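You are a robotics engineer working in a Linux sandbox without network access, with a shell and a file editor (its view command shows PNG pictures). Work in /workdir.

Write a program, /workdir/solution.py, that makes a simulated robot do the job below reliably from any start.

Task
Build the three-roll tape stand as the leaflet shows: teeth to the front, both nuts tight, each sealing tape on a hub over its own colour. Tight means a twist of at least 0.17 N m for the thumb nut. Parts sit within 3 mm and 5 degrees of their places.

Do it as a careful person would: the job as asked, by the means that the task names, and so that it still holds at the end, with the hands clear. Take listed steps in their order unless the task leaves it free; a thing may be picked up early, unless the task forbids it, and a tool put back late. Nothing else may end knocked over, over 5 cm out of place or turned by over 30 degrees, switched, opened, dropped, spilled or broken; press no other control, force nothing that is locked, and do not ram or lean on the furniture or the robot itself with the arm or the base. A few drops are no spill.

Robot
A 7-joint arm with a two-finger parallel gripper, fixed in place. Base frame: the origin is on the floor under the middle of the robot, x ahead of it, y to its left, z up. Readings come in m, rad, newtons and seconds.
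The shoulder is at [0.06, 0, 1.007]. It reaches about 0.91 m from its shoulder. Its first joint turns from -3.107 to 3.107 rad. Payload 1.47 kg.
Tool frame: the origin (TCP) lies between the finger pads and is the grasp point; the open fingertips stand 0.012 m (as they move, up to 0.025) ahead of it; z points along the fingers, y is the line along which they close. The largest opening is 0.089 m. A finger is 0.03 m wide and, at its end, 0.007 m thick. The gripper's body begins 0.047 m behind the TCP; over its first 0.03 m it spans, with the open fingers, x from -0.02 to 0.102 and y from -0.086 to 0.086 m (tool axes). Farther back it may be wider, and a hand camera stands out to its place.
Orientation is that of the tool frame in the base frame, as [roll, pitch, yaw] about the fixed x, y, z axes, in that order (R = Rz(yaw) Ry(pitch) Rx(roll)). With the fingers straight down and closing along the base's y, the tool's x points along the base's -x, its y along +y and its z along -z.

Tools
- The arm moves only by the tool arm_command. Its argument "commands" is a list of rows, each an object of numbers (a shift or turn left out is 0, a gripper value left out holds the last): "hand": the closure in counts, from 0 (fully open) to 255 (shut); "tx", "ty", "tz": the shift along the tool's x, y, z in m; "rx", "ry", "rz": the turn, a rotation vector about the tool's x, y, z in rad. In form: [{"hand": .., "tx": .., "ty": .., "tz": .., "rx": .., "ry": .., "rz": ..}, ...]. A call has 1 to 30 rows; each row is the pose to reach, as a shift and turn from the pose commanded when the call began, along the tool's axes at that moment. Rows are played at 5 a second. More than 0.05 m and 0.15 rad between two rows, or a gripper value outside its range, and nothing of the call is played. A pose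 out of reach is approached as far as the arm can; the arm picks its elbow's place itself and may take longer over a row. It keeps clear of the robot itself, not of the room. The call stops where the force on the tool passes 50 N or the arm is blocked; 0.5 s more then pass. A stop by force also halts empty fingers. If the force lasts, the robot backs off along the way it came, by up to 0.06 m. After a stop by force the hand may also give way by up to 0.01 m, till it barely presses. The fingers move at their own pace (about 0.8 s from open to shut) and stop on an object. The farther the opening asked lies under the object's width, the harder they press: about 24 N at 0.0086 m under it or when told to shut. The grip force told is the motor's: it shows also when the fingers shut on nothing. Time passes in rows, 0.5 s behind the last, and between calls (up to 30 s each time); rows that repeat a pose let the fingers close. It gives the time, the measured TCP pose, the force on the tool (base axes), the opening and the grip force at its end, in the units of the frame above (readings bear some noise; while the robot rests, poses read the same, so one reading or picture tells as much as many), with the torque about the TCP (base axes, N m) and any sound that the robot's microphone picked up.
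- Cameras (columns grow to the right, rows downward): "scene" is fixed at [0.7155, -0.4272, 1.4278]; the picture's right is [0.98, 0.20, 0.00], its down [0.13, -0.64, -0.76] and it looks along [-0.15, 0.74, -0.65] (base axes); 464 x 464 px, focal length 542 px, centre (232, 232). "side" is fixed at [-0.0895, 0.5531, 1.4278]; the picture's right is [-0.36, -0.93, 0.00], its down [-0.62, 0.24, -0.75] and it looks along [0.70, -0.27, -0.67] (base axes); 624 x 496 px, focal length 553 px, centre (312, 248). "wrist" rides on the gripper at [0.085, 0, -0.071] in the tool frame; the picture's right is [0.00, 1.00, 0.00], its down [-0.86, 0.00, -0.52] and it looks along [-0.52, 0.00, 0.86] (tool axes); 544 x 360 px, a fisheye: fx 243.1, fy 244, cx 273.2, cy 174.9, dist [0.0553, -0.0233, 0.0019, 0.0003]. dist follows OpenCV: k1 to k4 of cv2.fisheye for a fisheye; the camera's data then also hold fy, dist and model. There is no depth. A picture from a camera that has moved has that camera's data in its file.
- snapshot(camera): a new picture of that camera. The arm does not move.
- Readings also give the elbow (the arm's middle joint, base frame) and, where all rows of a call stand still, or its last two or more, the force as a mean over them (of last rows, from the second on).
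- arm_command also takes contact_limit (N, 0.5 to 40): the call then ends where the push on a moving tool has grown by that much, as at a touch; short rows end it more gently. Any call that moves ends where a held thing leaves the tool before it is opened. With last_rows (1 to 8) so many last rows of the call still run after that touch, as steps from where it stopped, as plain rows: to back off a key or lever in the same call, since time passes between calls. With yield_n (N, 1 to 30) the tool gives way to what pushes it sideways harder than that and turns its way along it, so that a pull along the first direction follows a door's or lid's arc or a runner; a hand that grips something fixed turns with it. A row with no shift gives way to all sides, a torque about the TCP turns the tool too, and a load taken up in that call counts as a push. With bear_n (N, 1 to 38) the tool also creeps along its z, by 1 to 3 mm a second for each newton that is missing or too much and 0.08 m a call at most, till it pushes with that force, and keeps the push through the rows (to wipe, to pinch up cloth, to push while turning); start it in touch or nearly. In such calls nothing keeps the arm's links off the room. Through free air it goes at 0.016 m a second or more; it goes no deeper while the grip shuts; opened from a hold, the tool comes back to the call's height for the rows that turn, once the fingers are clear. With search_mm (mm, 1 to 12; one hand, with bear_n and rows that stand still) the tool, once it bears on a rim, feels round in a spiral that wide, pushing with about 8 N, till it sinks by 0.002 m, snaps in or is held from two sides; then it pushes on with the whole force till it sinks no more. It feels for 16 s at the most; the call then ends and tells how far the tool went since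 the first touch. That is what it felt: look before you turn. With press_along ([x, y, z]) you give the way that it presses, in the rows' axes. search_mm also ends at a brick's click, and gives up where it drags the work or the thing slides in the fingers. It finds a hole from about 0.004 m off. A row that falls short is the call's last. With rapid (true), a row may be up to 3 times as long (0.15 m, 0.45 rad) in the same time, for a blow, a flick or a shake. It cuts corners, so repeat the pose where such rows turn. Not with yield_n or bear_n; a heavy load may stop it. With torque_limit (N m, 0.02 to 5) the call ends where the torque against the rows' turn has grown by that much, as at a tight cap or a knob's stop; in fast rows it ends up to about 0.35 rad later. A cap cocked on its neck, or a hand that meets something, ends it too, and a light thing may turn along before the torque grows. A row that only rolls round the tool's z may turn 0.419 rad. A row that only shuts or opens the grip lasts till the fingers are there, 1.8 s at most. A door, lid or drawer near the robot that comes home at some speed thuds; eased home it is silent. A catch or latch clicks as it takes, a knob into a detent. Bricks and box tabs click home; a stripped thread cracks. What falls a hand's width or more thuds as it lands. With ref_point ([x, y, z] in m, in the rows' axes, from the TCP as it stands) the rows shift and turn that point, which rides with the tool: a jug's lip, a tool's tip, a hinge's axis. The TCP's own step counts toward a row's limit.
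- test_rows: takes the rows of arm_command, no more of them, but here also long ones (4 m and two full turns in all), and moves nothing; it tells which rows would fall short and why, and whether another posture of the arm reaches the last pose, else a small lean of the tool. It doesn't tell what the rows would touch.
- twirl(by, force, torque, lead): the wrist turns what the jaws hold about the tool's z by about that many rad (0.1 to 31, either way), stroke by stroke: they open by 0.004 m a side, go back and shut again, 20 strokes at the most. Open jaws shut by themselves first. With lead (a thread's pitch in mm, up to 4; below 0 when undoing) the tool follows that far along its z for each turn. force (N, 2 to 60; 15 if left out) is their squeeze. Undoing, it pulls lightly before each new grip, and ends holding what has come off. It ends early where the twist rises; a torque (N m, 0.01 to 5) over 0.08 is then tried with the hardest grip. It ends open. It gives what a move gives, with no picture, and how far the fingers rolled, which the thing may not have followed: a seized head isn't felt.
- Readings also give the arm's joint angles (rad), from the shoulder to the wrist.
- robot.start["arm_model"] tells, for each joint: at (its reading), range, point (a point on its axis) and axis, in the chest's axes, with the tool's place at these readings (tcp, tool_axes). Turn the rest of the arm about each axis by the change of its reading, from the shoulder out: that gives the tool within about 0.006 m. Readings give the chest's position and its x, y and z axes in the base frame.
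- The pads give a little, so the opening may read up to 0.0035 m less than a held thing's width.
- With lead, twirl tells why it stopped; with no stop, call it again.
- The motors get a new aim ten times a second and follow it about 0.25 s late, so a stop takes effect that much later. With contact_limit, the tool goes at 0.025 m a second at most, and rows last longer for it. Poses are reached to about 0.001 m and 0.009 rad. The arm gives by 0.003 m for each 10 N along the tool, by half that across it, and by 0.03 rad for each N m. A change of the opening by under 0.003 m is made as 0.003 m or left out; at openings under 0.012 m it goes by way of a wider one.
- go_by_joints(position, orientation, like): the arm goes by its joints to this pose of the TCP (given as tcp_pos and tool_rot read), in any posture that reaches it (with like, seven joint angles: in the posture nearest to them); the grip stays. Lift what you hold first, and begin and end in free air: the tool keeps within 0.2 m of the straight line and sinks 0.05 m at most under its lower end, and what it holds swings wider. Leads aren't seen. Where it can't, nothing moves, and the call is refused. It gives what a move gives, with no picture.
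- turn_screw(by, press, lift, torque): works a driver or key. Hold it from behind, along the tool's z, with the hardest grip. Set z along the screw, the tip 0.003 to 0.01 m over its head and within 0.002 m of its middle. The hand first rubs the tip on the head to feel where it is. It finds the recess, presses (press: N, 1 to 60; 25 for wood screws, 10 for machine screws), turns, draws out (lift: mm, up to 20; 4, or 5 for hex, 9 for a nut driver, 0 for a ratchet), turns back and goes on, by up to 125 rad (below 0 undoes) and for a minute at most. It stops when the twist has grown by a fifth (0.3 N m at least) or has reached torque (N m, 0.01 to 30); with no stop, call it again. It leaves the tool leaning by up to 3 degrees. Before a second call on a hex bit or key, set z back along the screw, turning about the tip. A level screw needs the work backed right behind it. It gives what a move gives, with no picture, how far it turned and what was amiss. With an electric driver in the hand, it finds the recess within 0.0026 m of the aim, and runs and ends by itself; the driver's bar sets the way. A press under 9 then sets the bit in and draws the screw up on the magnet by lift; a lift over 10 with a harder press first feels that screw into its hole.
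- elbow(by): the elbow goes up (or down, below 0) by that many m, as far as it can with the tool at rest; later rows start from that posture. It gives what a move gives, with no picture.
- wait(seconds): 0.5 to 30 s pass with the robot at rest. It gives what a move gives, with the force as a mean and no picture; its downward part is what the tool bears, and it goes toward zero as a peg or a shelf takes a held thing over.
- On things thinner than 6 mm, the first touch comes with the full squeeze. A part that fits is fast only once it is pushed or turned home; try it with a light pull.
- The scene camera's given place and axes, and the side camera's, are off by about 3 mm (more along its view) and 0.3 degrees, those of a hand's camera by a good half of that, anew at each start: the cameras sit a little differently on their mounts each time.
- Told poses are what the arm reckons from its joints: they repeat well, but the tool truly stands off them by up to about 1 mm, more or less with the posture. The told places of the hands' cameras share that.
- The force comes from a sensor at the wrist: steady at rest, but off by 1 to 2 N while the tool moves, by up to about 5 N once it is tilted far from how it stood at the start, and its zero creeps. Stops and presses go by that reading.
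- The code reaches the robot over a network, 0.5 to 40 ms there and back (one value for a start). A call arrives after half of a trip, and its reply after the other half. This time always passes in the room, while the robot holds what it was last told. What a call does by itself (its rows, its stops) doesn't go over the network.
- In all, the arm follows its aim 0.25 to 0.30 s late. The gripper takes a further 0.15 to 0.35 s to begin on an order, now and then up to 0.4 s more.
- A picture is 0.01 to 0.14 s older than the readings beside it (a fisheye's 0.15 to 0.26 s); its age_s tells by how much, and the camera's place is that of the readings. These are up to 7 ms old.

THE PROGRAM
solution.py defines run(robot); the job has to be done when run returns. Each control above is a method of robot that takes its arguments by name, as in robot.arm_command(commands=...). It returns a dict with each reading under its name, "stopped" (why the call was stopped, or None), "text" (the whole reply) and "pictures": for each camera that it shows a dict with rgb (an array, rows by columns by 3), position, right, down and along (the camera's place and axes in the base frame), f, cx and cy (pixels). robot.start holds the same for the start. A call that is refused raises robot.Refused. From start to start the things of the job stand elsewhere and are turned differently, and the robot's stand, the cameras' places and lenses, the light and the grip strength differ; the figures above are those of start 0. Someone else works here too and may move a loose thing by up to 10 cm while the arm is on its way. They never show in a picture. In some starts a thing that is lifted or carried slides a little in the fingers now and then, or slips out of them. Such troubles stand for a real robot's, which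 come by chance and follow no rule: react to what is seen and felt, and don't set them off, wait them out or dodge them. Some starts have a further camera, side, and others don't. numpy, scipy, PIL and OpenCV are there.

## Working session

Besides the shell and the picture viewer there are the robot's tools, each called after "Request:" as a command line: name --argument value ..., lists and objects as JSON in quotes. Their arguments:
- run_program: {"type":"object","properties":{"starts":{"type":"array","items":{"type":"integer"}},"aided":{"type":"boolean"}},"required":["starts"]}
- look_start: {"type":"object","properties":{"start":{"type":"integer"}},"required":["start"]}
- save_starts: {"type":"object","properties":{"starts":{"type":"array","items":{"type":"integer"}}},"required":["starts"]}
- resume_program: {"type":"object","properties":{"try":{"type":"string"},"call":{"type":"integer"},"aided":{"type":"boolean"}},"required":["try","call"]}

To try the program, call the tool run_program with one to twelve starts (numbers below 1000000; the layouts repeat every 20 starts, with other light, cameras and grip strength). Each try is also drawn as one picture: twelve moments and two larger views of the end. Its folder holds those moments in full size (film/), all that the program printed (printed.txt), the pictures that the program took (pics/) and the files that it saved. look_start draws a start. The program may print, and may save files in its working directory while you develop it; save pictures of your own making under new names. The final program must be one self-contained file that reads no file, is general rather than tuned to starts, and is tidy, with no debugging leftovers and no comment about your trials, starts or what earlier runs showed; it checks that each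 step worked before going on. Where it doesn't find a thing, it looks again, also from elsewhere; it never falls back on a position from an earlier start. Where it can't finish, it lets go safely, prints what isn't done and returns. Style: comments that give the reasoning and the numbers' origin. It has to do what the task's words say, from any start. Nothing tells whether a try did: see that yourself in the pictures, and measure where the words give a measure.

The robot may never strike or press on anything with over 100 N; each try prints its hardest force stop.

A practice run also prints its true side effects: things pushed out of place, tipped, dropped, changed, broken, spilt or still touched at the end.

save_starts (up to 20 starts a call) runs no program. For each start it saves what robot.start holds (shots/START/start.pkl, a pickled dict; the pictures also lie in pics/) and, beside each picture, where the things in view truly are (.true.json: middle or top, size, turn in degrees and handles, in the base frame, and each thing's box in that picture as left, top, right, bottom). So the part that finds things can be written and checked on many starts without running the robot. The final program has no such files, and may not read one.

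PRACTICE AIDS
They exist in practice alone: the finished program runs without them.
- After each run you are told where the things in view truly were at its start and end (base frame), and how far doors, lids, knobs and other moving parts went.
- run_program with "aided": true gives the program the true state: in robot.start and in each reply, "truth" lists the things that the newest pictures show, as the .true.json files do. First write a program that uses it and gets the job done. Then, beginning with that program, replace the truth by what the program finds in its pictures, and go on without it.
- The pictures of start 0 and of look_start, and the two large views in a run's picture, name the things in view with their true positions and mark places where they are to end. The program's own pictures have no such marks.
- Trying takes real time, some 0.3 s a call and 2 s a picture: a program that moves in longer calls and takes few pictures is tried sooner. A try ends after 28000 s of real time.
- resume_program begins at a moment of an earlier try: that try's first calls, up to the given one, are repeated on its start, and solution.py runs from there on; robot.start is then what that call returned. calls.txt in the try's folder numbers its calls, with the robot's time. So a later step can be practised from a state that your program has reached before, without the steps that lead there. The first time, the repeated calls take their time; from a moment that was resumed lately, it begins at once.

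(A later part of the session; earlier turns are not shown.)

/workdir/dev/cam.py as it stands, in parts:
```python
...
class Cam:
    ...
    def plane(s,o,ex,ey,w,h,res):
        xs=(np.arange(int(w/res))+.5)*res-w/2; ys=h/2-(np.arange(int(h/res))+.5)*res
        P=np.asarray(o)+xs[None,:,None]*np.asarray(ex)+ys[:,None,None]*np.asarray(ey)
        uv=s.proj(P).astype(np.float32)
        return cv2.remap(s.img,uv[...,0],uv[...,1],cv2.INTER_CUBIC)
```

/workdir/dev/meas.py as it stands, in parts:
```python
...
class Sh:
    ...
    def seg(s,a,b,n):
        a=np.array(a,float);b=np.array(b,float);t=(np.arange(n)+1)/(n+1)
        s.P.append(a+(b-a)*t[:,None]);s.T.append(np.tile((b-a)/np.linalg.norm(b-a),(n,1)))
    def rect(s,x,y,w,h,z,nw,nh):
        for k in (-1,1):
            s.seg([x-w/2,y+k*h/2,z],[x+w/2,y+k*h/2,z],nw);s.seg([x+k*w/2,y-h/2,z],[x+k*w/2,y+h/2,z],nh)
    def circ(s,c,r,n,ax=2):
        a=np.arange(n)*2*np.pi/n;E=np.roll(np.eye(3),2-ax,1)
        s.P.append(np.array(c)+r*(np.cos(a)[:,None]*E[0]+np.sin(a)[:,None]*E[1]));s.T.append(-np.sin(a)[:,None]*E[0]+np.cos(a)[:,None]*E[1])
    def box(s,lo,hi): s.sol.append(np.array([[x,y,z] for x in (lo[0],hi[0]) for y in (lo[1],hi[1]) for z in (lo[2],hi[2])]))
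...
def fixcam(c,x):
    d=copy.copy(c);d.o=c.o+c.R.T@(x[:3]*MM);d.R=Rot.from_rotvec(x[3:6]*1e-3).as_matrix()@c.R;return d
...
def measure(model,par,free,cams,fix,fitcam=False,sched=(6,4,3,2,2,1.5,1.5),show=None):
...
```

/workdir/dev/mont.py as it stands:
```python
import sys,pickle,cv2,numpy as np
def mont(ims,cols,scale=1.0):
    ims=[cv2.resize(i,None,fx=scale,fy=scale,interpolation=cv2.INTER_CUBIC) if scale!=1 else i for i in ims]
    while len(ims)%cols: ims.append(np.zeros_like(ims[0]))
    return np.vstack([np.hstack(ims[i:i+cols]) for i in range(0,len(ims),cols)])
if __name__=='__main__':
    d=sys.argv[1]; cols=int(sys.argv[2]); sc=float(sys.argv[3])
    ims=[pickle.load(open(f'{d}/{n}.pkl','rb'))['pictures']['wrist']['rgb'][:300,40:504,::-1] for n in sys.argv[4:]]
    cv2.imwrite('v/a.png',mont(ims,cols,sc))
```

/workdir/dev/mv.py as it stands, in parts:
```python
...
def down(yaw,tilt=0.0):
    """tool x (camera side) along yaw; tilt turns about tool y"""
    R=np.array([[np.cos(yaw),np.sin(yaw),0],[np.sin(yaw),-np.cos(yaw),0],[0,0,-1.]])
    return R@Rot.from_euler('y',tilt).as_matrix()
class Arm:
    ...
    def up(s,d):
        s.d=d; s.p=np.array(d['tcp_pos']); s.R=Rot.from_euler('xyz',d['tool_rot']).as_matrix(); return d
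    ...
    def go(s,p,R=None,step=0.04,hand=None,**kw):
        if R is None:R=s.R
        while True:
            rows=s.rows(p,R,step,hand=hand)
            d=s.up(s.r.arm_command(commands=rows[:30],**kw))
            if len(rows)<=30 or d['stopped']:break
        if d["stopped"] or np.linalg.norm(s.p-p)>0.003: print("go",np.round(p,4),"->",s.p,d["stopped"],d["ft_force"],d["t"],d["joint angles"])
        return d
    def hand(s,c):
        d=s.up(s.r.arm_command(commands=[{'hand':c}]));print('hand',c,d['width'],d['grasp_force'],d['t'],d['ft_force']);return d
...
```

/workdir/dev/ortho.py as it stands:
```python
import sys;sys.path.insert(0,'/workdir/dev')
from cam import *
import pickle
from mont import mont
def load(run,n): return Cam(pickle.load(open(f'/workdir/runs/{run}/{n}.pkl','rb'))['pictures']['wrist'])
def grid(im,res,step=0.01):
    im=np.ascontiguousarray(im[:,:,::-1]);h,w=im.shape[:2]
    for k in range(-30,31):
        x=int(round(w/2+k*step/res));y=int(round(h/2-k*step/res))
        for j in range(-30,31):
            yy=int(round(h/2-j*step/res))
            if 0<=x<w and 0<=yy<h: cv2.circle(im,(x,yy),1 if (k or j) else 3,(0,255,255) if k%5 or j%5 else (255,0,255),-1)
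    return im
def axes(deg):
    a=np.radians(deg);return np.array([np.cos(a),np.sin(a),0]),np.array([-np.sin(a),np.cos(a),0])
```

View /workdir/v/a.png

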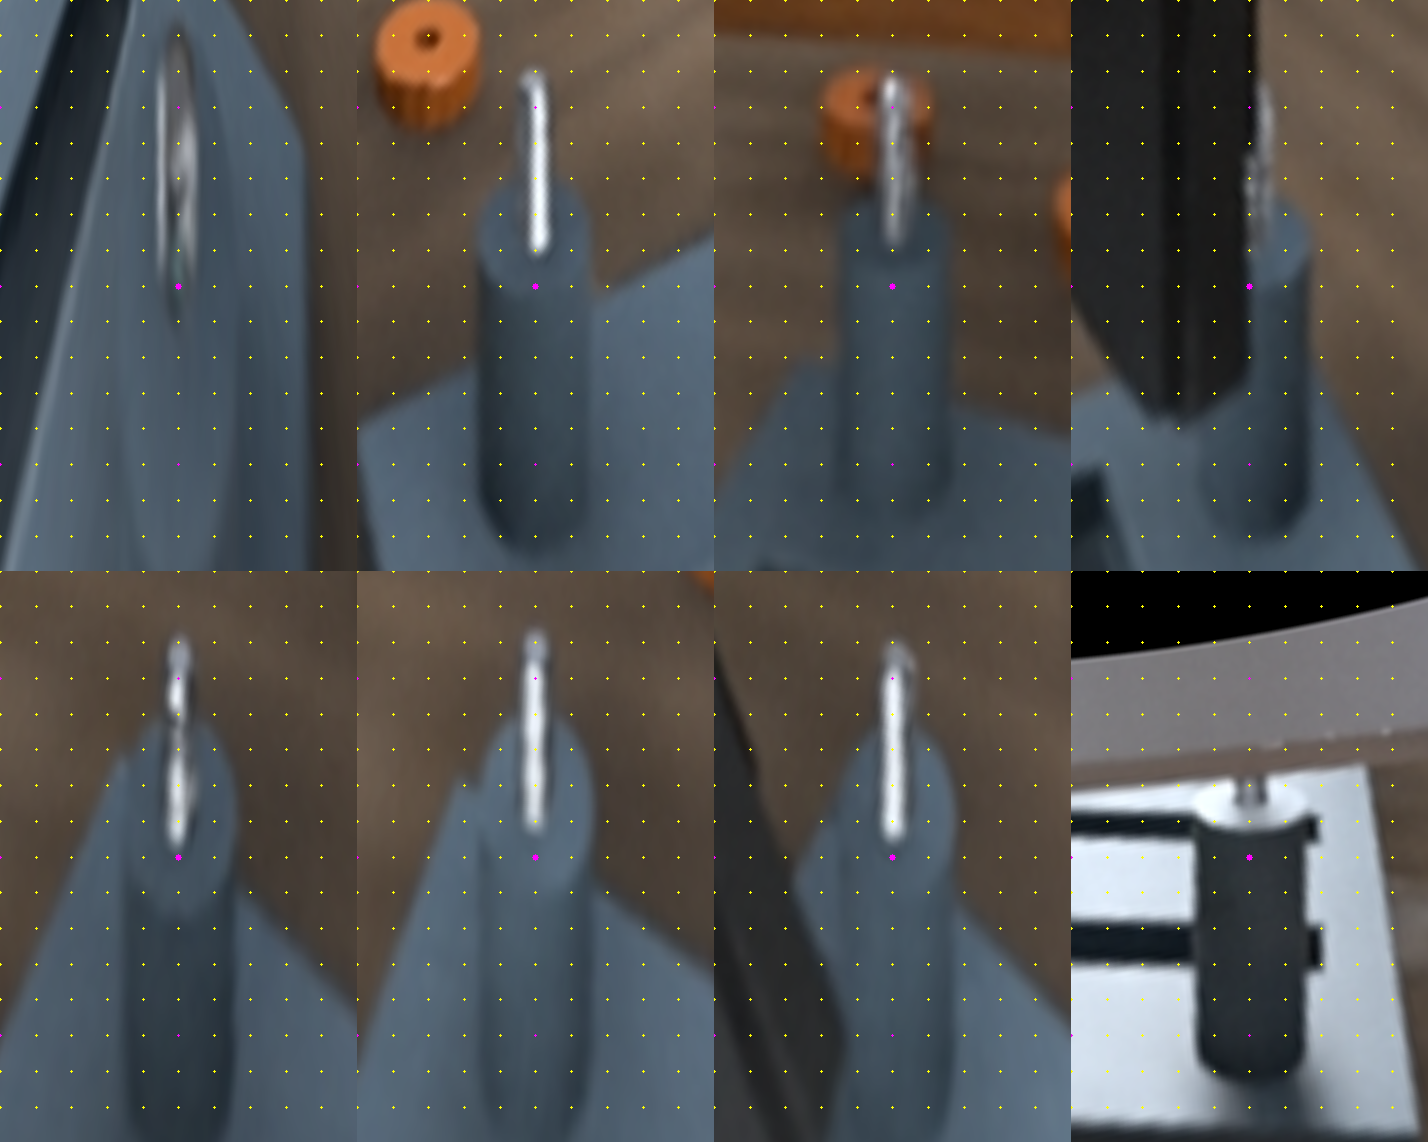

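```bash
cd /workdir/dev; cat > m2.py <<'EOF'
from meas import *
from ortho import grid,axes
R='004_start3';fix=np.array([.78,.62,-1.73,.63,-.3,-3.88])
L=lambda n:fixcam(load(R,n),fix)
ex,ey=axes(-91);r=.0003
A=[grid(L(n).plane([.325,.114,z],ex,ey,.235,.12,r),r) for n,z in (('barT0',.755),('barT2',.750))]
ex,ey=axes(-86)
A+=[grid(L(n).plane([.428,-.401,z],ey,-ex,.282,.144,r*1.2),r*1.2) for n,z in (('hub1',.755),('hub3',.742))]
A=[cv2.resize(a,A[0].shape[1::-1]) for a in A]
top=mont(A,2)
B=[]
for n,o,in(('hubS0',[.335,-.361,.756]),('hubS1',[.425,-.355,.756]),('hubS3',[.425,-.355,.756]),('nut0',[.327,-.151,.737])):
    c=L(n);v=np.array(o)-c.o;e=np.cross(v,[0,0,1]);e/=np.linalg.norm(e)
    B.append(grid(c.plane(o,e,[0,0,1],.05,.065,.000128),.000128,.005))
B=mont(B,4);B=cv2.resize(B,(top.shape[1],B.shape[0]))
cv2.imwrite('/workdir/v/a.png',np.vstack([top,B]))
EOF
python3 m2.py
```

```text
(no output)
```

View /workdir/v/a.png

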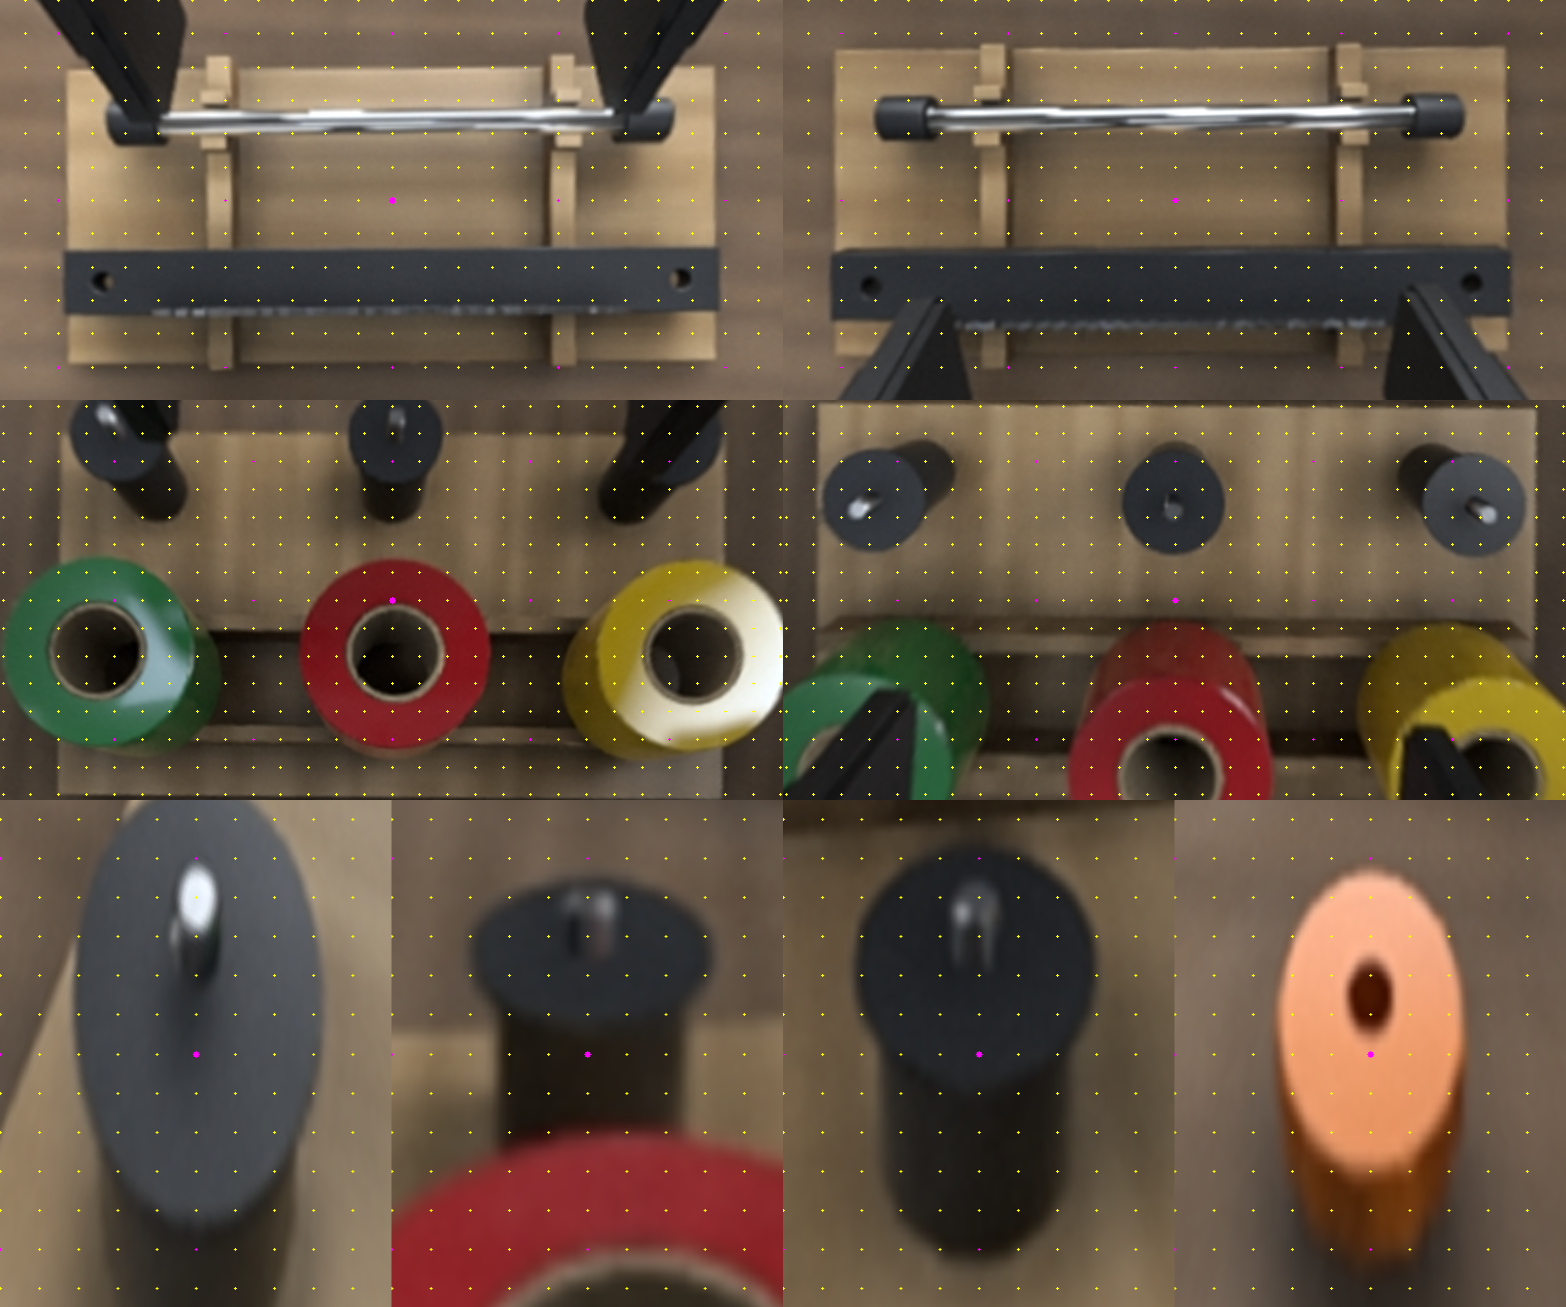

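```bash
cd /workdir/dev; cat > m3.py <<'EOF'
from meas import *
R='004_start3';fix=np.array([.78,.62,-1.73,.63,-.3,-3.88])
L=lambda *ns:[load(R,n) for n in ns]
out=[]
def keep(): out.append(cv2.resize(cv2.imread('/workdir/v/a.png'),None,fx=.66,fy=.66,interpolation=cv2.INTER_AREA)[:396,:528])
def plate(p):
    s=Sh();l=p['l']/2
    pr=[(-l,8),(-l,p['lo']),(p['ry']-p['rw']/2-p['c'],p['lo']),(p['ry']-p['rw']/2,p['lo']-p['cz']),(p['ry']-p['rw']/2,p['rb']),(p['ry']+p['rw']/2,p['rb']),(p['ry']+p['rw']/2,p['rz']),(p['ay'],p['hi']),
        (p['hy']-p['hw']/2-p['c'],p['hi']),(p['hy']-p['hw']/2,p['hi']-p['cz']),(p['hy']-p['hw']/2,p['hb']),(p['hy']+p['hw']/2,p['hb']),(p['hy']+p['hw']/2,p['hi']-p['cz']),(p['hy']+p['hw']/2+p['c'],p['hi']),(p['by'],p['hi']),(l,p['bz']),(l,8)]
    N=[6,8,1,2,2,2,5,5,1,3,2,3,1,4,5,6]
    for k in(-1,1):
        for a,b,n in zip(pr,pr[1:],N): s.seg([k*p['t']/2,*a],[k*p['t']/2,*b],n)
    for a in pr[1:-1]: s.seg([-p['t']/2,*a],[p['t']/2,*a],3)
    for poly in ([(-l,0)]+pr[1:4]+[(pr[3][0],0)],[(-l,0),(-l,p['rb']),(l,p['rb']),(l,0)],[(pr[6][0],0)]+pr[6:10]+[(pr[9][0],0)],[(pr[12][0],0)]+pr[12:16]+[(l,0)]):
        s.sol.append(np.array([[k*p['t']/2,*a] for a in poly for k in(-1,1)]))
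    return s
par=dict(X=534.5,Y=61,Z=736.5,yaw=-89,l=120,t=12,lo=42,ry=-21,rw=9,c=2,cz=3,rb=33,rz=42,ay=0,hi=56,hy=24,hw=7,hb=42,by=46,bz=41)
cams=L('plate0','plate1','plate2','plateS0','plateS1')
par,_=measure(plate,par,['X','Y','Z','yaw'],cams,fix,sched=(4,3,2));par,_=measure(plate,par,[k for k in par if k!='hi'],cams,fix,sched=(3,2,2,1.5),show=(4,1));keep()
par.update(X=531,Y=169);cams=L('plate0','plate3','plate2','plateS0','plateS3')
par,_=measure(plate,par,['X','Y','Z','yaw'],cams,fix,sched=(4,3,2));par,_=measure(plate,par,[k for k in par if k!='hi'],cams,fix,sched=(3,2,2,1.5))
def bar(p):
    s=Sh();s.rect(0,0,p['l'],p['w'],p['h'],24,4);s.rect(0,0,p['l'],p['w'],16,24,4);s.box([-p['l']/2,-p['w']/2,16],[p['l']/2,p['w']/2,p['h']])
    for k in(-1,1): s.circ([k*p['hx'],p['hy'],p['h']],p['hr'],12)
    return s
cams=L('bar0','barT0','bar1','barT1','bar2','barT2','bar3','barT3')
measure(bar,dict(X=300.5,Y=114,yaw=-91,l=200,w=20,h=24,hx=88,hy=0,hr=3.4),['X','Y','yaw','l','w','h','hx','hy','hr'],cams,fix,sched=(4,3,2,1.5),show=(2,4));keep()
def rod(p):
    s=Sh();z=p['z'];s.rod([-p['a'],0,z],[p['a'],0,z],p['r'],20,0)
    for k in(-1,1): s.rod([k*p['a'],0,z],[k*p['b'],0,z],p['R'],4,0);s.circ([k*p['a'],0,z],p['R'],16,0);s.circ([k*p['b'],0,z],p['R'],16,0)
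    return s
measure(rod,dict(X=350,Y=114,yaw=-91,z=20,a=71,b=85,r=4,R=7),['X','Y','yaw','z','a','b','r','R'],cams,fix,sched=(4,3,2,1.5),show=(2,4));keep()
def hub(p):
    s=Sh();s.circ([0,0,p['f']],p['R'],30);s.rod([0,0,p['f']-1.5],[0,0,p['f']],p['R'],1);s.rod([0,0,p['b']],[0,0,p['f']-1.5],p['r'],8);s.circ([0,0,p['b']],p['r'],24);s.rod([0,0,p['f']],[0,0,p['top']],p['pr'],3);s.circ([0,0,p['top']],p['pr'],8)
    return s
cams=L('hub0','hub1','hub2','hub3','hubS0','hubS2','hubS3')
for X,Y in((335,-361),(425,-355)):measure(hub,dict(X=X,Y=Y,yaw=0,f=39,R=15.5,b=13,r=12,top=46,pr=3),['X','Y','f','R','b','r'],cams,fix,sched=(4,3,2,1.5),show=(4,6))
keep()
def tape(p):
    s=Sh();s.circ([0,0,p['h']],p['R'],40);s.circ([0,0,p['b']],p['R'],40);s.rod([0,0,p['b']],[0,0,p['h']],p['R'],6);s.circ([0,0,p['h']],p['r'],24);s.circ([0,0,p['h']],p['r2'],24)
    return s
cams=L('hub0','hub1','hub2','hubS0','hubS2','hubS1')
for X,Y in((340,-435),(430,-429)):measure(tape,dict(X=X,Y=Y,yaw=0,h=49,R=29,b=25,r=12.5,r2=14.3),['X','Y','h','R','b','r','r2'],cams,fix,sched=(3,2,1.5,1),show=(5,0))
keep()
def nut(p):
    s=Sh();s.circ([0,0,p['h']],p['R'],30);s.circ([0,0,0],p['R'],30);s.rod([0,0,0],[0,0,p['h']],p['R'],4);s.circ([0,0,p['h']],p['r'],12)
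    return s
measure(nut,dict(X=327,Y=-151,yaw=0,h=14,R=12,r=3),['X','Y','h','R','r'],L('nut0','nut1','nut2','nut3'),fix,sched=(4,3,2,1.5),show=(0,1));keep()
cv2.imwrite('/workdir/v/a.png',mont(out,3))
EOF
python3 m3.py
```

```text
{'X': 534.21, 'Y': 61.1, 'Z': 735.71, 'yaw': -88.62} cam [ 0.78  0.62 -1.73  0.63 -0.3  -3.88] med 0.462 617
{'X': 534.34, 'Y': 61.09, 'Z': 735.46, 'yaw': -88.64, 'l': 119.62, 't': 12.0, 'lo': 43.81, 'ry': -21.76, 'rw': 8.51, 'c': 2.5, 'cz': 4.36, 'rb': 34.09, 'rz': 41.03, 'ay': -0.13, 'hy': 24.02, 'hw': 7.05, 'hb': 42.22, 'by': 47.83, 'bz': 40.31} cam [ 0.78  0.62 -1.73  0.63 -0.3  -3.88] med 0.238 627
{'X': 531.54, 'Y': 169.44, 'Z': 735.07, 'yaw': -88.6} cam [ 0.78  0.62 -1.73  0.63 -0.3  -3.88] med 0.321 634
{'X': 531.46, 'Y': 169.42, 'Z': 734.97, 'yaw': -88.6, 'l': 120.31, 't': 12.12, 'lo': 43.86, 'ry': -21.91, 'rw': 9.23, 'c': 2.39, 'cz': 4.21, 'rb': 33.58, 'rz': 41.64, 'ay': -0.14, 'hy': 24.25, 'hw': 7.12, 'hb': 42.82, 'by': 47.95, 'bz': 39.96} cam [ 0.78  0.62 -1.73  0.63 -0.3  -3.88] med 0.232 621
{'X': 300.98, 'Y': 115.2, 'yaw': -90.81, 'l': 199.98, 'w': 19.52, 'h': 23.28, 'hx': 88.13, 'hy': 0.3, 'hr': 2.66} cam [ 0.78  0.62 -1.73  0.63 -0.3  -3.88] med 0.416 773Traceback (most recent call last):
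  File "/workdir/dev/m3.py", line 32, in <module>
    measure(rod,dict(X=350,Y=114,yaw=-91,z=20,a=71,b=85,r=4,R=7),['X','Y','yaw','z','a','b','r','R'],cams,fix,sched=(4,3,2,1.5),show=(2,4));keep()
    ~~~~~~~^^^^^^^^^^^^^^^^^^^^^^^^^^^^^^^^^^^^^^^^^^^^^^^^^^^^^^^^^^^^^^^^^^^^^^^^^^^^^^^^^^^^^^^^^^^^^^^^^^^^^^^^^^^^^^^^^^^^^^^^^^^^^^^^
  File "/workdir/dev/meas.py", line 51, in measure
    ok=~hidden(o,P,s.sol)&~fingers(uv)&(uv[:,1]>6)&(np.hypot(*(uv-[273,175]).T)<255)
        ~~~~~~^^^^^^^^^^^
  File "/workdir/dev/meas.py", line 35, in hidden
    e=ConvexHull(V).equations;num=-(e[:,:3]@o+e[:,3]+.25);den=D@e[:,:3].T
      ~~~~~~~~~~^^^
  File "scipy/spatial/_qhull.pyx", line 2492, in scipy.spatial._qhull.ConvexHull.__init__
  File "scipy/spatial/_qhull.pyx", line 356, in scipy.spatial._qhull._Qhull.__init__
scipy.spatial._qhull.QhullError: QH6154 Qhull precision error: Initial simplex is flat (facet 1 is coplanar with the interior point)

While executing:  | qhull i Qt
Options selected for Qhull 2020.2.r 2020/08/31:
  run-id 1836654914  incidence  Qtriangulate  _pre-merge  _zero-centrum
  _max-width 1.5e+02  Error-roundoff 8.3e-14  _one-merge 5.8e-13
  _near-inside 2.9e-12  Visible-distance 1.7e-13  U-max-coplanar 1.7e-13
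  Width-outside 3.3e-13  _wide-facet 1e-12  _maxoutside 6.7e-13

The input to qhull appears to be less than 3 dimensional, or a
computation has overflowed.

Qhull could not construct a clearly convex simplex from points:
- p8(v4):   -71     0    16
- p0(v3):   -71     0    24
- p20(v2):    75     0    20
- p12(v1):   -75     0    20

The center point is coplanar with a facet, or a vertex is coplanar
with a neighboring facet.  The maximum round off error for
computing distances is 8.3e-14.  The center point, facets and distances
to the center point are as follows:

center point    -35.5        0       20

facet p0 p20 p12 distance=    0
facet p8 p20 p12 distance=    0
facet p8 p0 p12 distance=    0
facet p8 p0 p20 distance=    0

These points either have a maximum or minimum x-coordinate, or
they maximize the determinant for k coordinates.  Trial points
are first selected from points that maximize a coordinate.

The min and max coordinates for each dimension are:
  0:       -75        75  difference=  150
  1:         0         0  difference=    0
  2:        16        24  difference=    8

If the input should be full dimensional, you have several options that
may determine an initial simplex:
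  - use 'QJ'  to joggle the input and make it full dimensional
  - use 'QbB' to scale the points to the unit cube
  - use 'QR0' to randomly rotate the input for different maximum points
  - use 'Qs'  to search all points for the initial simplex
  - use 'En'  to specify a maximum roundoff error less than 8.3e-14.
  - trace execution with 'T3' to see the determinant for each point.

If the input is lower dimensional:
  - use 'QJ' to joggle the input and make it full dimensional
  - use 'Qbk:0Bk:0' to delete coordinate k from the input.  You should
    pick the coordinate with the least range.  The hull will have the
    correct topology.
  - determine the flat containing the points, rotate the points
    into a coordinate plane, and delete the other coordinates.
  - add one or more points to make the input full dimensional.
```

View /workdir/v/a.png

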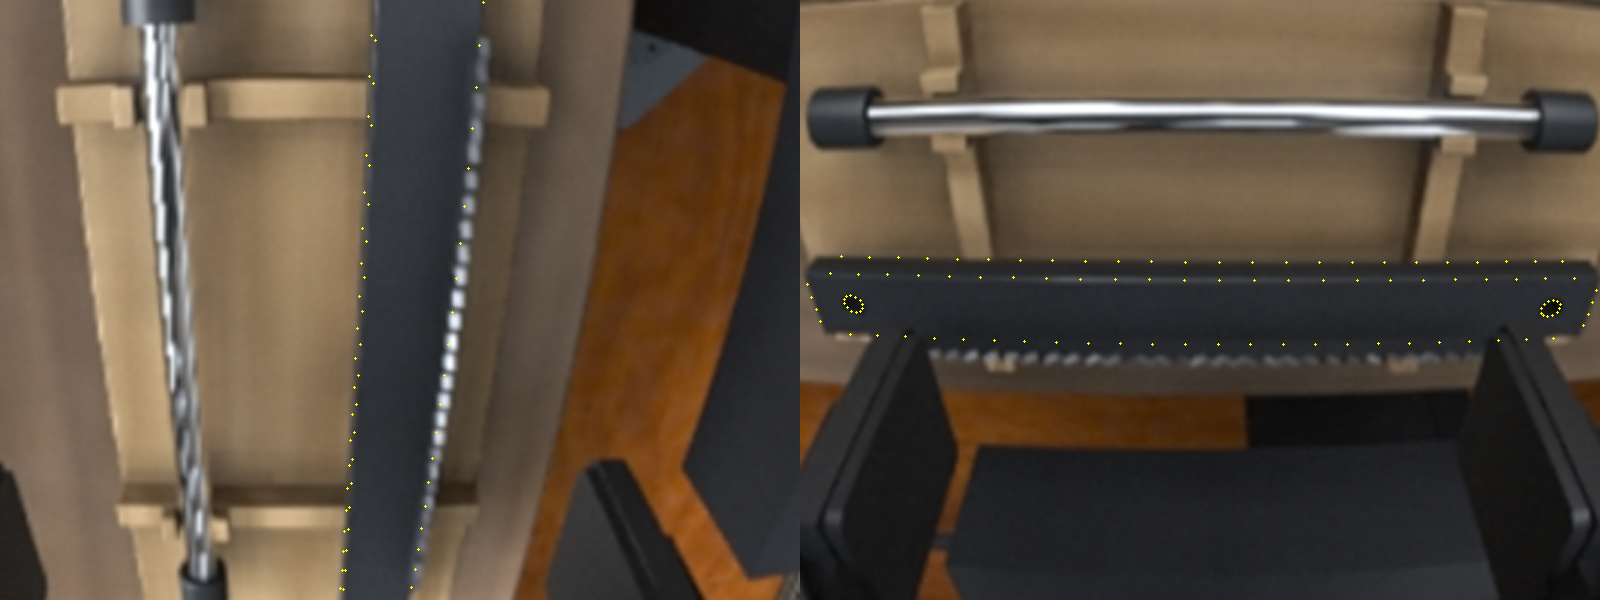

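```bash
cd /workdir/dev; sed -i 's/np.eye(3),2-ax,1/np.eye(3),(ax+1)%3,1/g' meas.py; python3 m3.py 2>&1 | tail -6 | cut -c1-250; python3 - <<'EOF'
from meas import *
ims=[]
for c in (0,100,150,200,230,255):
    k=load('003_start3',f'hand{c}');ims.append(np.clip(255*(k.img[120:,60:484,::-1]/255.)**.6,0,255).astype(np.uint8))
cv2.imwrite('/workdir/v/b.png',mont(ims,3,1.25))
EOF
```

```text
{'X': 350.3, 'Y': 114.68, 'yaw': -90.74, 'z': 19.73, 'a': 71.45, 'b': 85.06, 'r': 3.1, 'R': 6.76} cam [ 0.78  0.62 -1.73  0.63 -0.3  -3.88] med 0.418 776
{'X': 335.35, 'Y': -360.92, 'f': 39.05, 'R': 15.47, 'b': 15.02, 'r': 12.13} cam [ 0.78  0.62 -1.73  0.63 -0.3  -3.88] med 0.342 438
{'X': 425.34, 'Y': -355.07, 'f': 39.51, 'R': 15.44, 'b': 15.29, 'r': 12.0} cam [ 0.78  0.62 -1.73  0.63 -0.3  -3.88] med 0.285 478
{'X': 339.83, 'Y': -434.83, 'h': 48.46, 'R': 28.69, 'b': 24.54, 'r': 12.86, 'r2': 14.61} cam [ 0.78  0.62 -1.73  0.63 -0.3  -3.88] med 0.322 669
{'X': 429.84, 'Y': -429.15, 'h': 48.08, 'R': 28.88, 'b': 24.84, 'r': 12.73, 'r2': 14.95} cam [ 0.78  0.62 -1.73  0.63 -0.3  -3.88] med 0.345 716
{'X': 327.76, 'Y': -150.65, 'h': 13.25, 'R': 11.68, 'r': 2.88} cam [ 0.78  0.62 -1.73  0.63 -0.3  -3.88] med 0.368 248
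```

View /workdir/v/b.png

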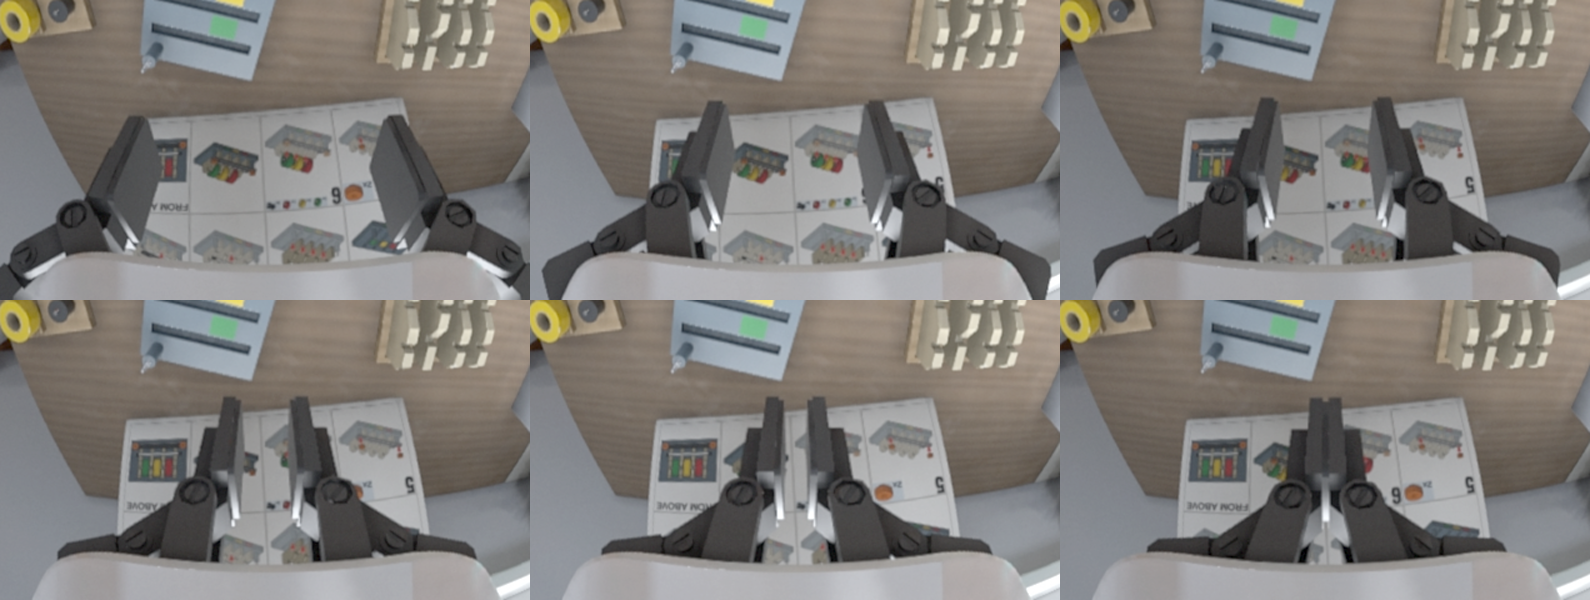

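```bash
cd /workdir/dev; python3 - <<'EOF'
from meas import *
from ortho import grid
import pickle
fix=np.array([.78,.62,-1.73,.63,-.3,-3.88])
Rc=np.array([[0,1,0],[-.855,0,-.5186],[-.5186,0,.855]])
ims=[];im2=[]
for c,w in ((0,88.9),(50,72),(100,54),(150,36.7),(200,18.7),(230,8.6)):
    k=load('003_start3',f'hand{c}');k.o=np.array([.085,0,-.071]);k.R=Rc;k=fixcam(k,fix);k.img=np.clip(255*(k.img/255.)**.6,0,255).astype(np.uint8)
    if c<200: ims.append(grid(k.plane([0,w/2000,0],[1,0,0],[0,0,1],.06,.09,.00016),.00016,.005))
    if c in(100,230): im2.append(grid(k.plane([.015,0,-0.0],[0,1,0],[0,0,1],.12,.09,.00016),.00016,.005))
cv2.imwrite('/workdir/v/b.png',np.vstack([mont(ims,4),mont(im2,2)]))
EOF
```

```text
Traceback (most recent call last):
  File "<stdin>", line 11, in <module>
ValueError: all the input array dimensions except for the concatenation axis must match exactly, but along dimension 1, the array at index 0 has size 1496 and the array at index 1 has size 1498
```

View /workdir/v/b.png

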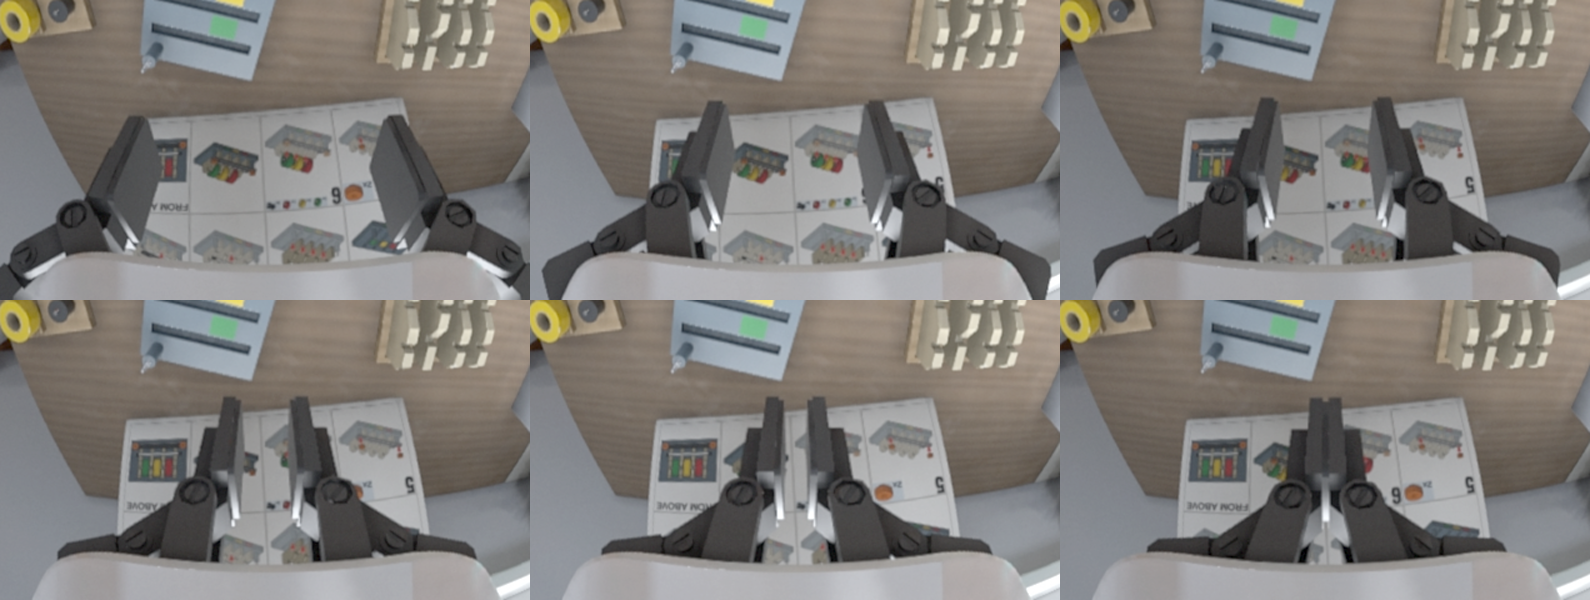

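```bash
cd /workdir/dev; python3 - <<'EOF'
from meas import *
from ortho import grid
import pickle
fix=np.array([.78,.62,-1.73,.63,-.3,-3.88])
Rc=np.array([[0,1,0],[-.855,0,-.5186],[-.5186,0,.855]])
ims=[];im2=[]
for c,w in ((0,88.9),(50,72),(100,54),(150,36.7),(200,18.7),(230,8.6)):
    k=load('003_start3',f'hand{c}');k.o=np.array([.085,0,-.071]);k.R=Rc;k=fixcam(k,fix);k.img=np.clip(255*(k.img/255.)**.6,0,255).astype(np.uint8)
    if c<200: ims.append(grid(k.plane([0,w/2000,0],[1,0,0],[0,0,1],.06,.08,.0002),.0002,.005))
    if c in(100,230): im2.append(grid(k.plane([.015,0,-0.0],[0,1,0],[0,0,1],.12,.08,.0002),.0002,.005))
a,b=mont(ims,4),mont(im2,2);w=min(a.shape[1],b.shape[1])
cv2.imwrite('/workdir/v/b.png',np.vstack([a[:,:w],b[:,:w]]))
EOF
```

```text
(no output)
```

View /workdir/v/b.png

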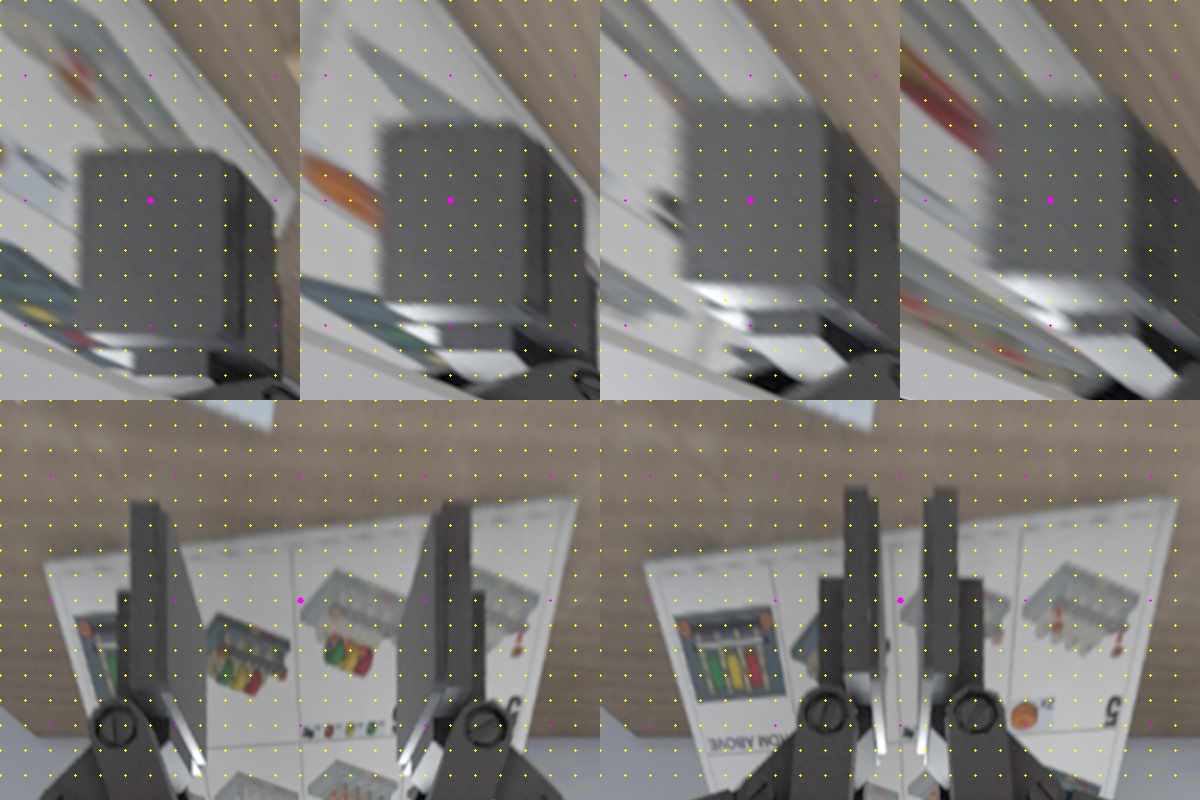

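```bash
cd /workdir; cat > solution.py <<'EOF'
import sys,os
sys.path.insert(0,'/workdir/dev')
from mv import *
def run(robot):
    a=Arm(robot)
    def err(p,R): return np.r_[(a.p-p)*1e3,Rot.from_matrix(a.R@R.T).as_rotvec()*1e3].round(1)
    for p,y in (([0.40,-0.02,0.85],np.pi),([0.55,-0.15,0.86],4.0),([0.42,-0.02,0.85],5.0)):
        p=np.array(p);R=down(y)
        for i in range(5):
            a.go(p,R); print(err(p,R),a.d['t'])
        a.up(robot.wait(seconds=1)); print('wait',err(p,R))
        a.up(robot.arm_command(commands=[{'tx':0}]*3)); print('null',err(p,R))
    for i in range(8):
        a.up(robot.arm_command(commands=[{'tx':0.0002}])); print('tx',err(p,R))
    for i in range(8):
        a.up(robot.arm_command(commands=[{'rz':0.002}])); print('rz',err(p,R))
    for c in (0,100,200):
        a.go([0.42,-0.02,0.77],R,hand=c); a.hand(c)
        d=a.go([0.42,-0.02,0.735],R,step=0.002,contact_limit=3);print(d['text'].split('joint')[0].replace('\n',' | '))
        d=a.up(robot.wait(seconds=0.5));print(a.p,d['ft_force'])
    a.go([0.42,-0.02,0.85],R)
EOF
```

```text
(no output)
```

Request:
run_program --starts '[3]'

```text
start 3: the program ran to its end; ended at 54 s after 50 calls; force stops 0; side effects: none; picture: runs/005_start3/film.png
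truly, at the start (base frame, m): tape stand base middle [0.504, -0.159, 0.769], turned -15.0 degrees; cheek plate middle [0.531, 0.169, 0.764], turned -89.0 degrees; cheek plate middle [0.532, 0.133, 0.764], turned -89.0 degrees; cheek plate middle [0.533, 0.097, 0.764], turned 91.0 degrees; cheek plate middle [0.534, 0.061, 0.764], turned -89.0 degrees; sealing tape middle [0.43, -0.429, 0.767], turned -86.0 degrees; roll hub middle [0.335, -0.361, 0.756], turned -86.0 degrees; sealing tape middle [0.52, -0.424, 0.767], turned -86.0 degrees; roll hub middle [0.425, -0.355, 0.756], turned -86.0 degrees; sealing tape middle [0.34, -0.435, 0.767], turned -86.0 degrees; roll hub middle [0.515, -0.35, 0.756], turned -86.0 degrees; guide rod middle [0.35, 0.114, 0.75], turned -91.0 degrees; tear bar middle [0.3, 0.114, 0.754], turned -91.0 degrees; thumb nut middle [0.327, -0.151, 0.737], turned -135.0 degrees; thumb nut middle [0.297, -0.201, 0.737], turned -124.0 degrees; cheek holder middle [0.532, 0.115, 0.737], turned -89.0 degrees
truly, at the end (base frame, m): tape stand base middle [0.504, -0.159, 0.769], turned -15.0 degrees; cheek plate middle [0.531, 0.169, 0.764], turned -89.0 degrees; cheek plate middle [0.532, 0.133, 0.764], turned -89.0 degrees; cheek plate middle [0.533, 0.097, 0.764], turned 91.0 degrees; cheek plate middle [0.534, 0.061, 0.764], turned -89.0 degrees; sealing tape middle [0.43, -0.429, 0.767], turned -86.0 degrees; roll hub middle [0.335, -0.361, 0.756], turned -86.0 degrees; sealing tape middle [0.52, -0.424, 0.767], turned -86.0 degrees; roll hub middle [0.425, -0.355, 0.756], turned -86.0 degrees; sealing tape middle [0.34, -0.435, 0.767], turned -86.0 degrees; roll hub middle [0.515, -0.35, 0.756], turned -86.0 degrees; guide rod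 middle [0.35, 0.114, 0.75], turned -91.0 degrees; tear bar middle [0.3, 0.114, 0.754], turned -91.0 degrees; thumb nut middle [0.327, -0.151, 0.737], turned -135.0 degrees; thumb nut middle [0.297, -0.201, 0.737], turned -124.0 degrees; bar holder middle [0.322, 0.114, 0.74], turned -91.0 degrees
7  4.2]
null [ 0.3 -1.  -0.2  5.8  3.7  4.2]
[-0.4  0.   0.3  1.6 -5.4 -1.8] 17.2
[ 0.1  0.2  0.4  3.9 -2.6 -2.8] 17.9
[ 0.3  0.2 -0.7 -3.3  0.7  5.2] 18.7
[ 0.1  0.4  0.5 -3.3  0.7 -2.8] 19.5
[ 0.5  0.2 -0.5 -3.3  0.7 -2.8] 20.2
wait [ 0.4  0.3 -0.5 -3.3  0.7 -2.8]
null [ 0.1 -0.7 -0.5 -3.3  0.7 -2.8]
tx [ 0.2 -0.7 -0.5 -3.3  0.7 -2.8]
tx [ 0.2 -0.7 -0.5 -3.3  0.7 -2.8]
tx [ 0.2 -0.7 -0.5 -3.3  0.7 -2.8]
tx [ 0.2 -0.7 -0.5 -3.3  0.7 -2.8]
tx [ 0.2 -0.7 -0.5 -3.3  0.7 -2.8]
tx [ 0.6 -2.4 -0.2 -3.3  0.7 -2.8]
tx [ 0.6 -2.3 -0.1 -3.3  0.7 -2.8]
tx [ 0.6 -2.3 -0.1 -3.3  0.7 -2.8]
rz [ 0.6 -2.3 -0.2 -3.3  0.7 -2.8]
rz [ 0.6 -2.3 -0.2 -3.3  0.7 -2.8]
rz [ 0.6 -2.3 -0.2 -3.3  0.7 -2.8]
rz [ 0.6 -2.3 -0.1 -3.3  0.7 -2.8]
rz [ 0.5 -1.5 -0.4  3.4  2.7 -6.8]
rz [ 0.5 -1.9 -0.4  1.5  2.1 -6.8]
rz [  0.4  -1.8  -0.5   1.5   2.1 -15.8]
rz [  0.5  -1.8  -0.4   1.5   2.1 -15.8]
hand 0 0.0889 0.0 37.0 [-0.1, 0.2, -0.2]
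go [ 0.42  -0.02   0.735] -> [ 0.42   -0.0203  0.7424] stopped in row 16: the force on the tool changed by as much as was asked; the commanded pose now lies on the row's line, as far along as the tool got [-0.9, 0.0, 1.3] 40.8 [-1.895, -0.515, 1.976, 2.567, 0.97, 0.581, 0.531]
t: 40.8 | tcp_pos: [0.42, -0.0203, 0.7424] | tool_rot: [3.14, 0.0, -1.281] | ft_force: [-0.9, 0.0, 1.3] | wrist_torque: [0.0, -0.08, 0.01] | width: 0.0889 | grasp_force: 0.1 | 
[ 0.4202 -0.0203  0.7424] [-0.7, -0.1, 1.1]
hand 100 0.054 0.0 43.9 [0.0, 0.0, -0.2]
go [ 0.42  -0.02   0.735] -> [ 0.42   -0.0201  0.7524] stopped in row 11: the force on the tool changed by as much as was asked; the commanded pose now lies on the row's line, as far along as the tool got [-0.5, -0.1, 0.8] 46.6 [-1.838, -0.494, 1.909, 2.578, 0.923, 0.595, 0.564]
t: 46.6 | tcp_pos: [0.42, -0.0201, 0.7524] | tool_rot: [3.14, 0.0, -1.283] | ft_force: [-0.5, -0.1, 0.8] | wrist_torque: [-0.02, -0.04, 0.0] | width: 0.054 | grasp_force: 0.1 | 
[ 0.42   -0.0201  0.7524] [-0.2, -0.3, 0.6]
hand 200 0.0187 0.1 49.7 [-0.1, 0.0, -0.3]
go [ 0.42  -0.02   0.735] -> [ 0.4199 -0.0201  0.7557] stopped in row 9: the force on the tool changed by as much as was asked; the commanded pose now lies on the row's line, as far along as the tool got [-0.1, 0.0, -0.3] 52.1 [-1.82, -0.489, 1.887, 2.58, 0.908, 0.6, 0.574]
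t: 52.1 | tcp_pos: [0.4199, -0.0201, 0.7557] | tool_rot: [3.14, 0.0, -1.283] | ft_force: [-0.1, 0.0, -0.3] | wrist_torque: [0.0, -0.02, 0.0] | width: 0.0187 | grasp_force: 0.0 | 
[ 0.4199 -0.0201  0.7557] [-0.2, 0.1, -0.1]
```

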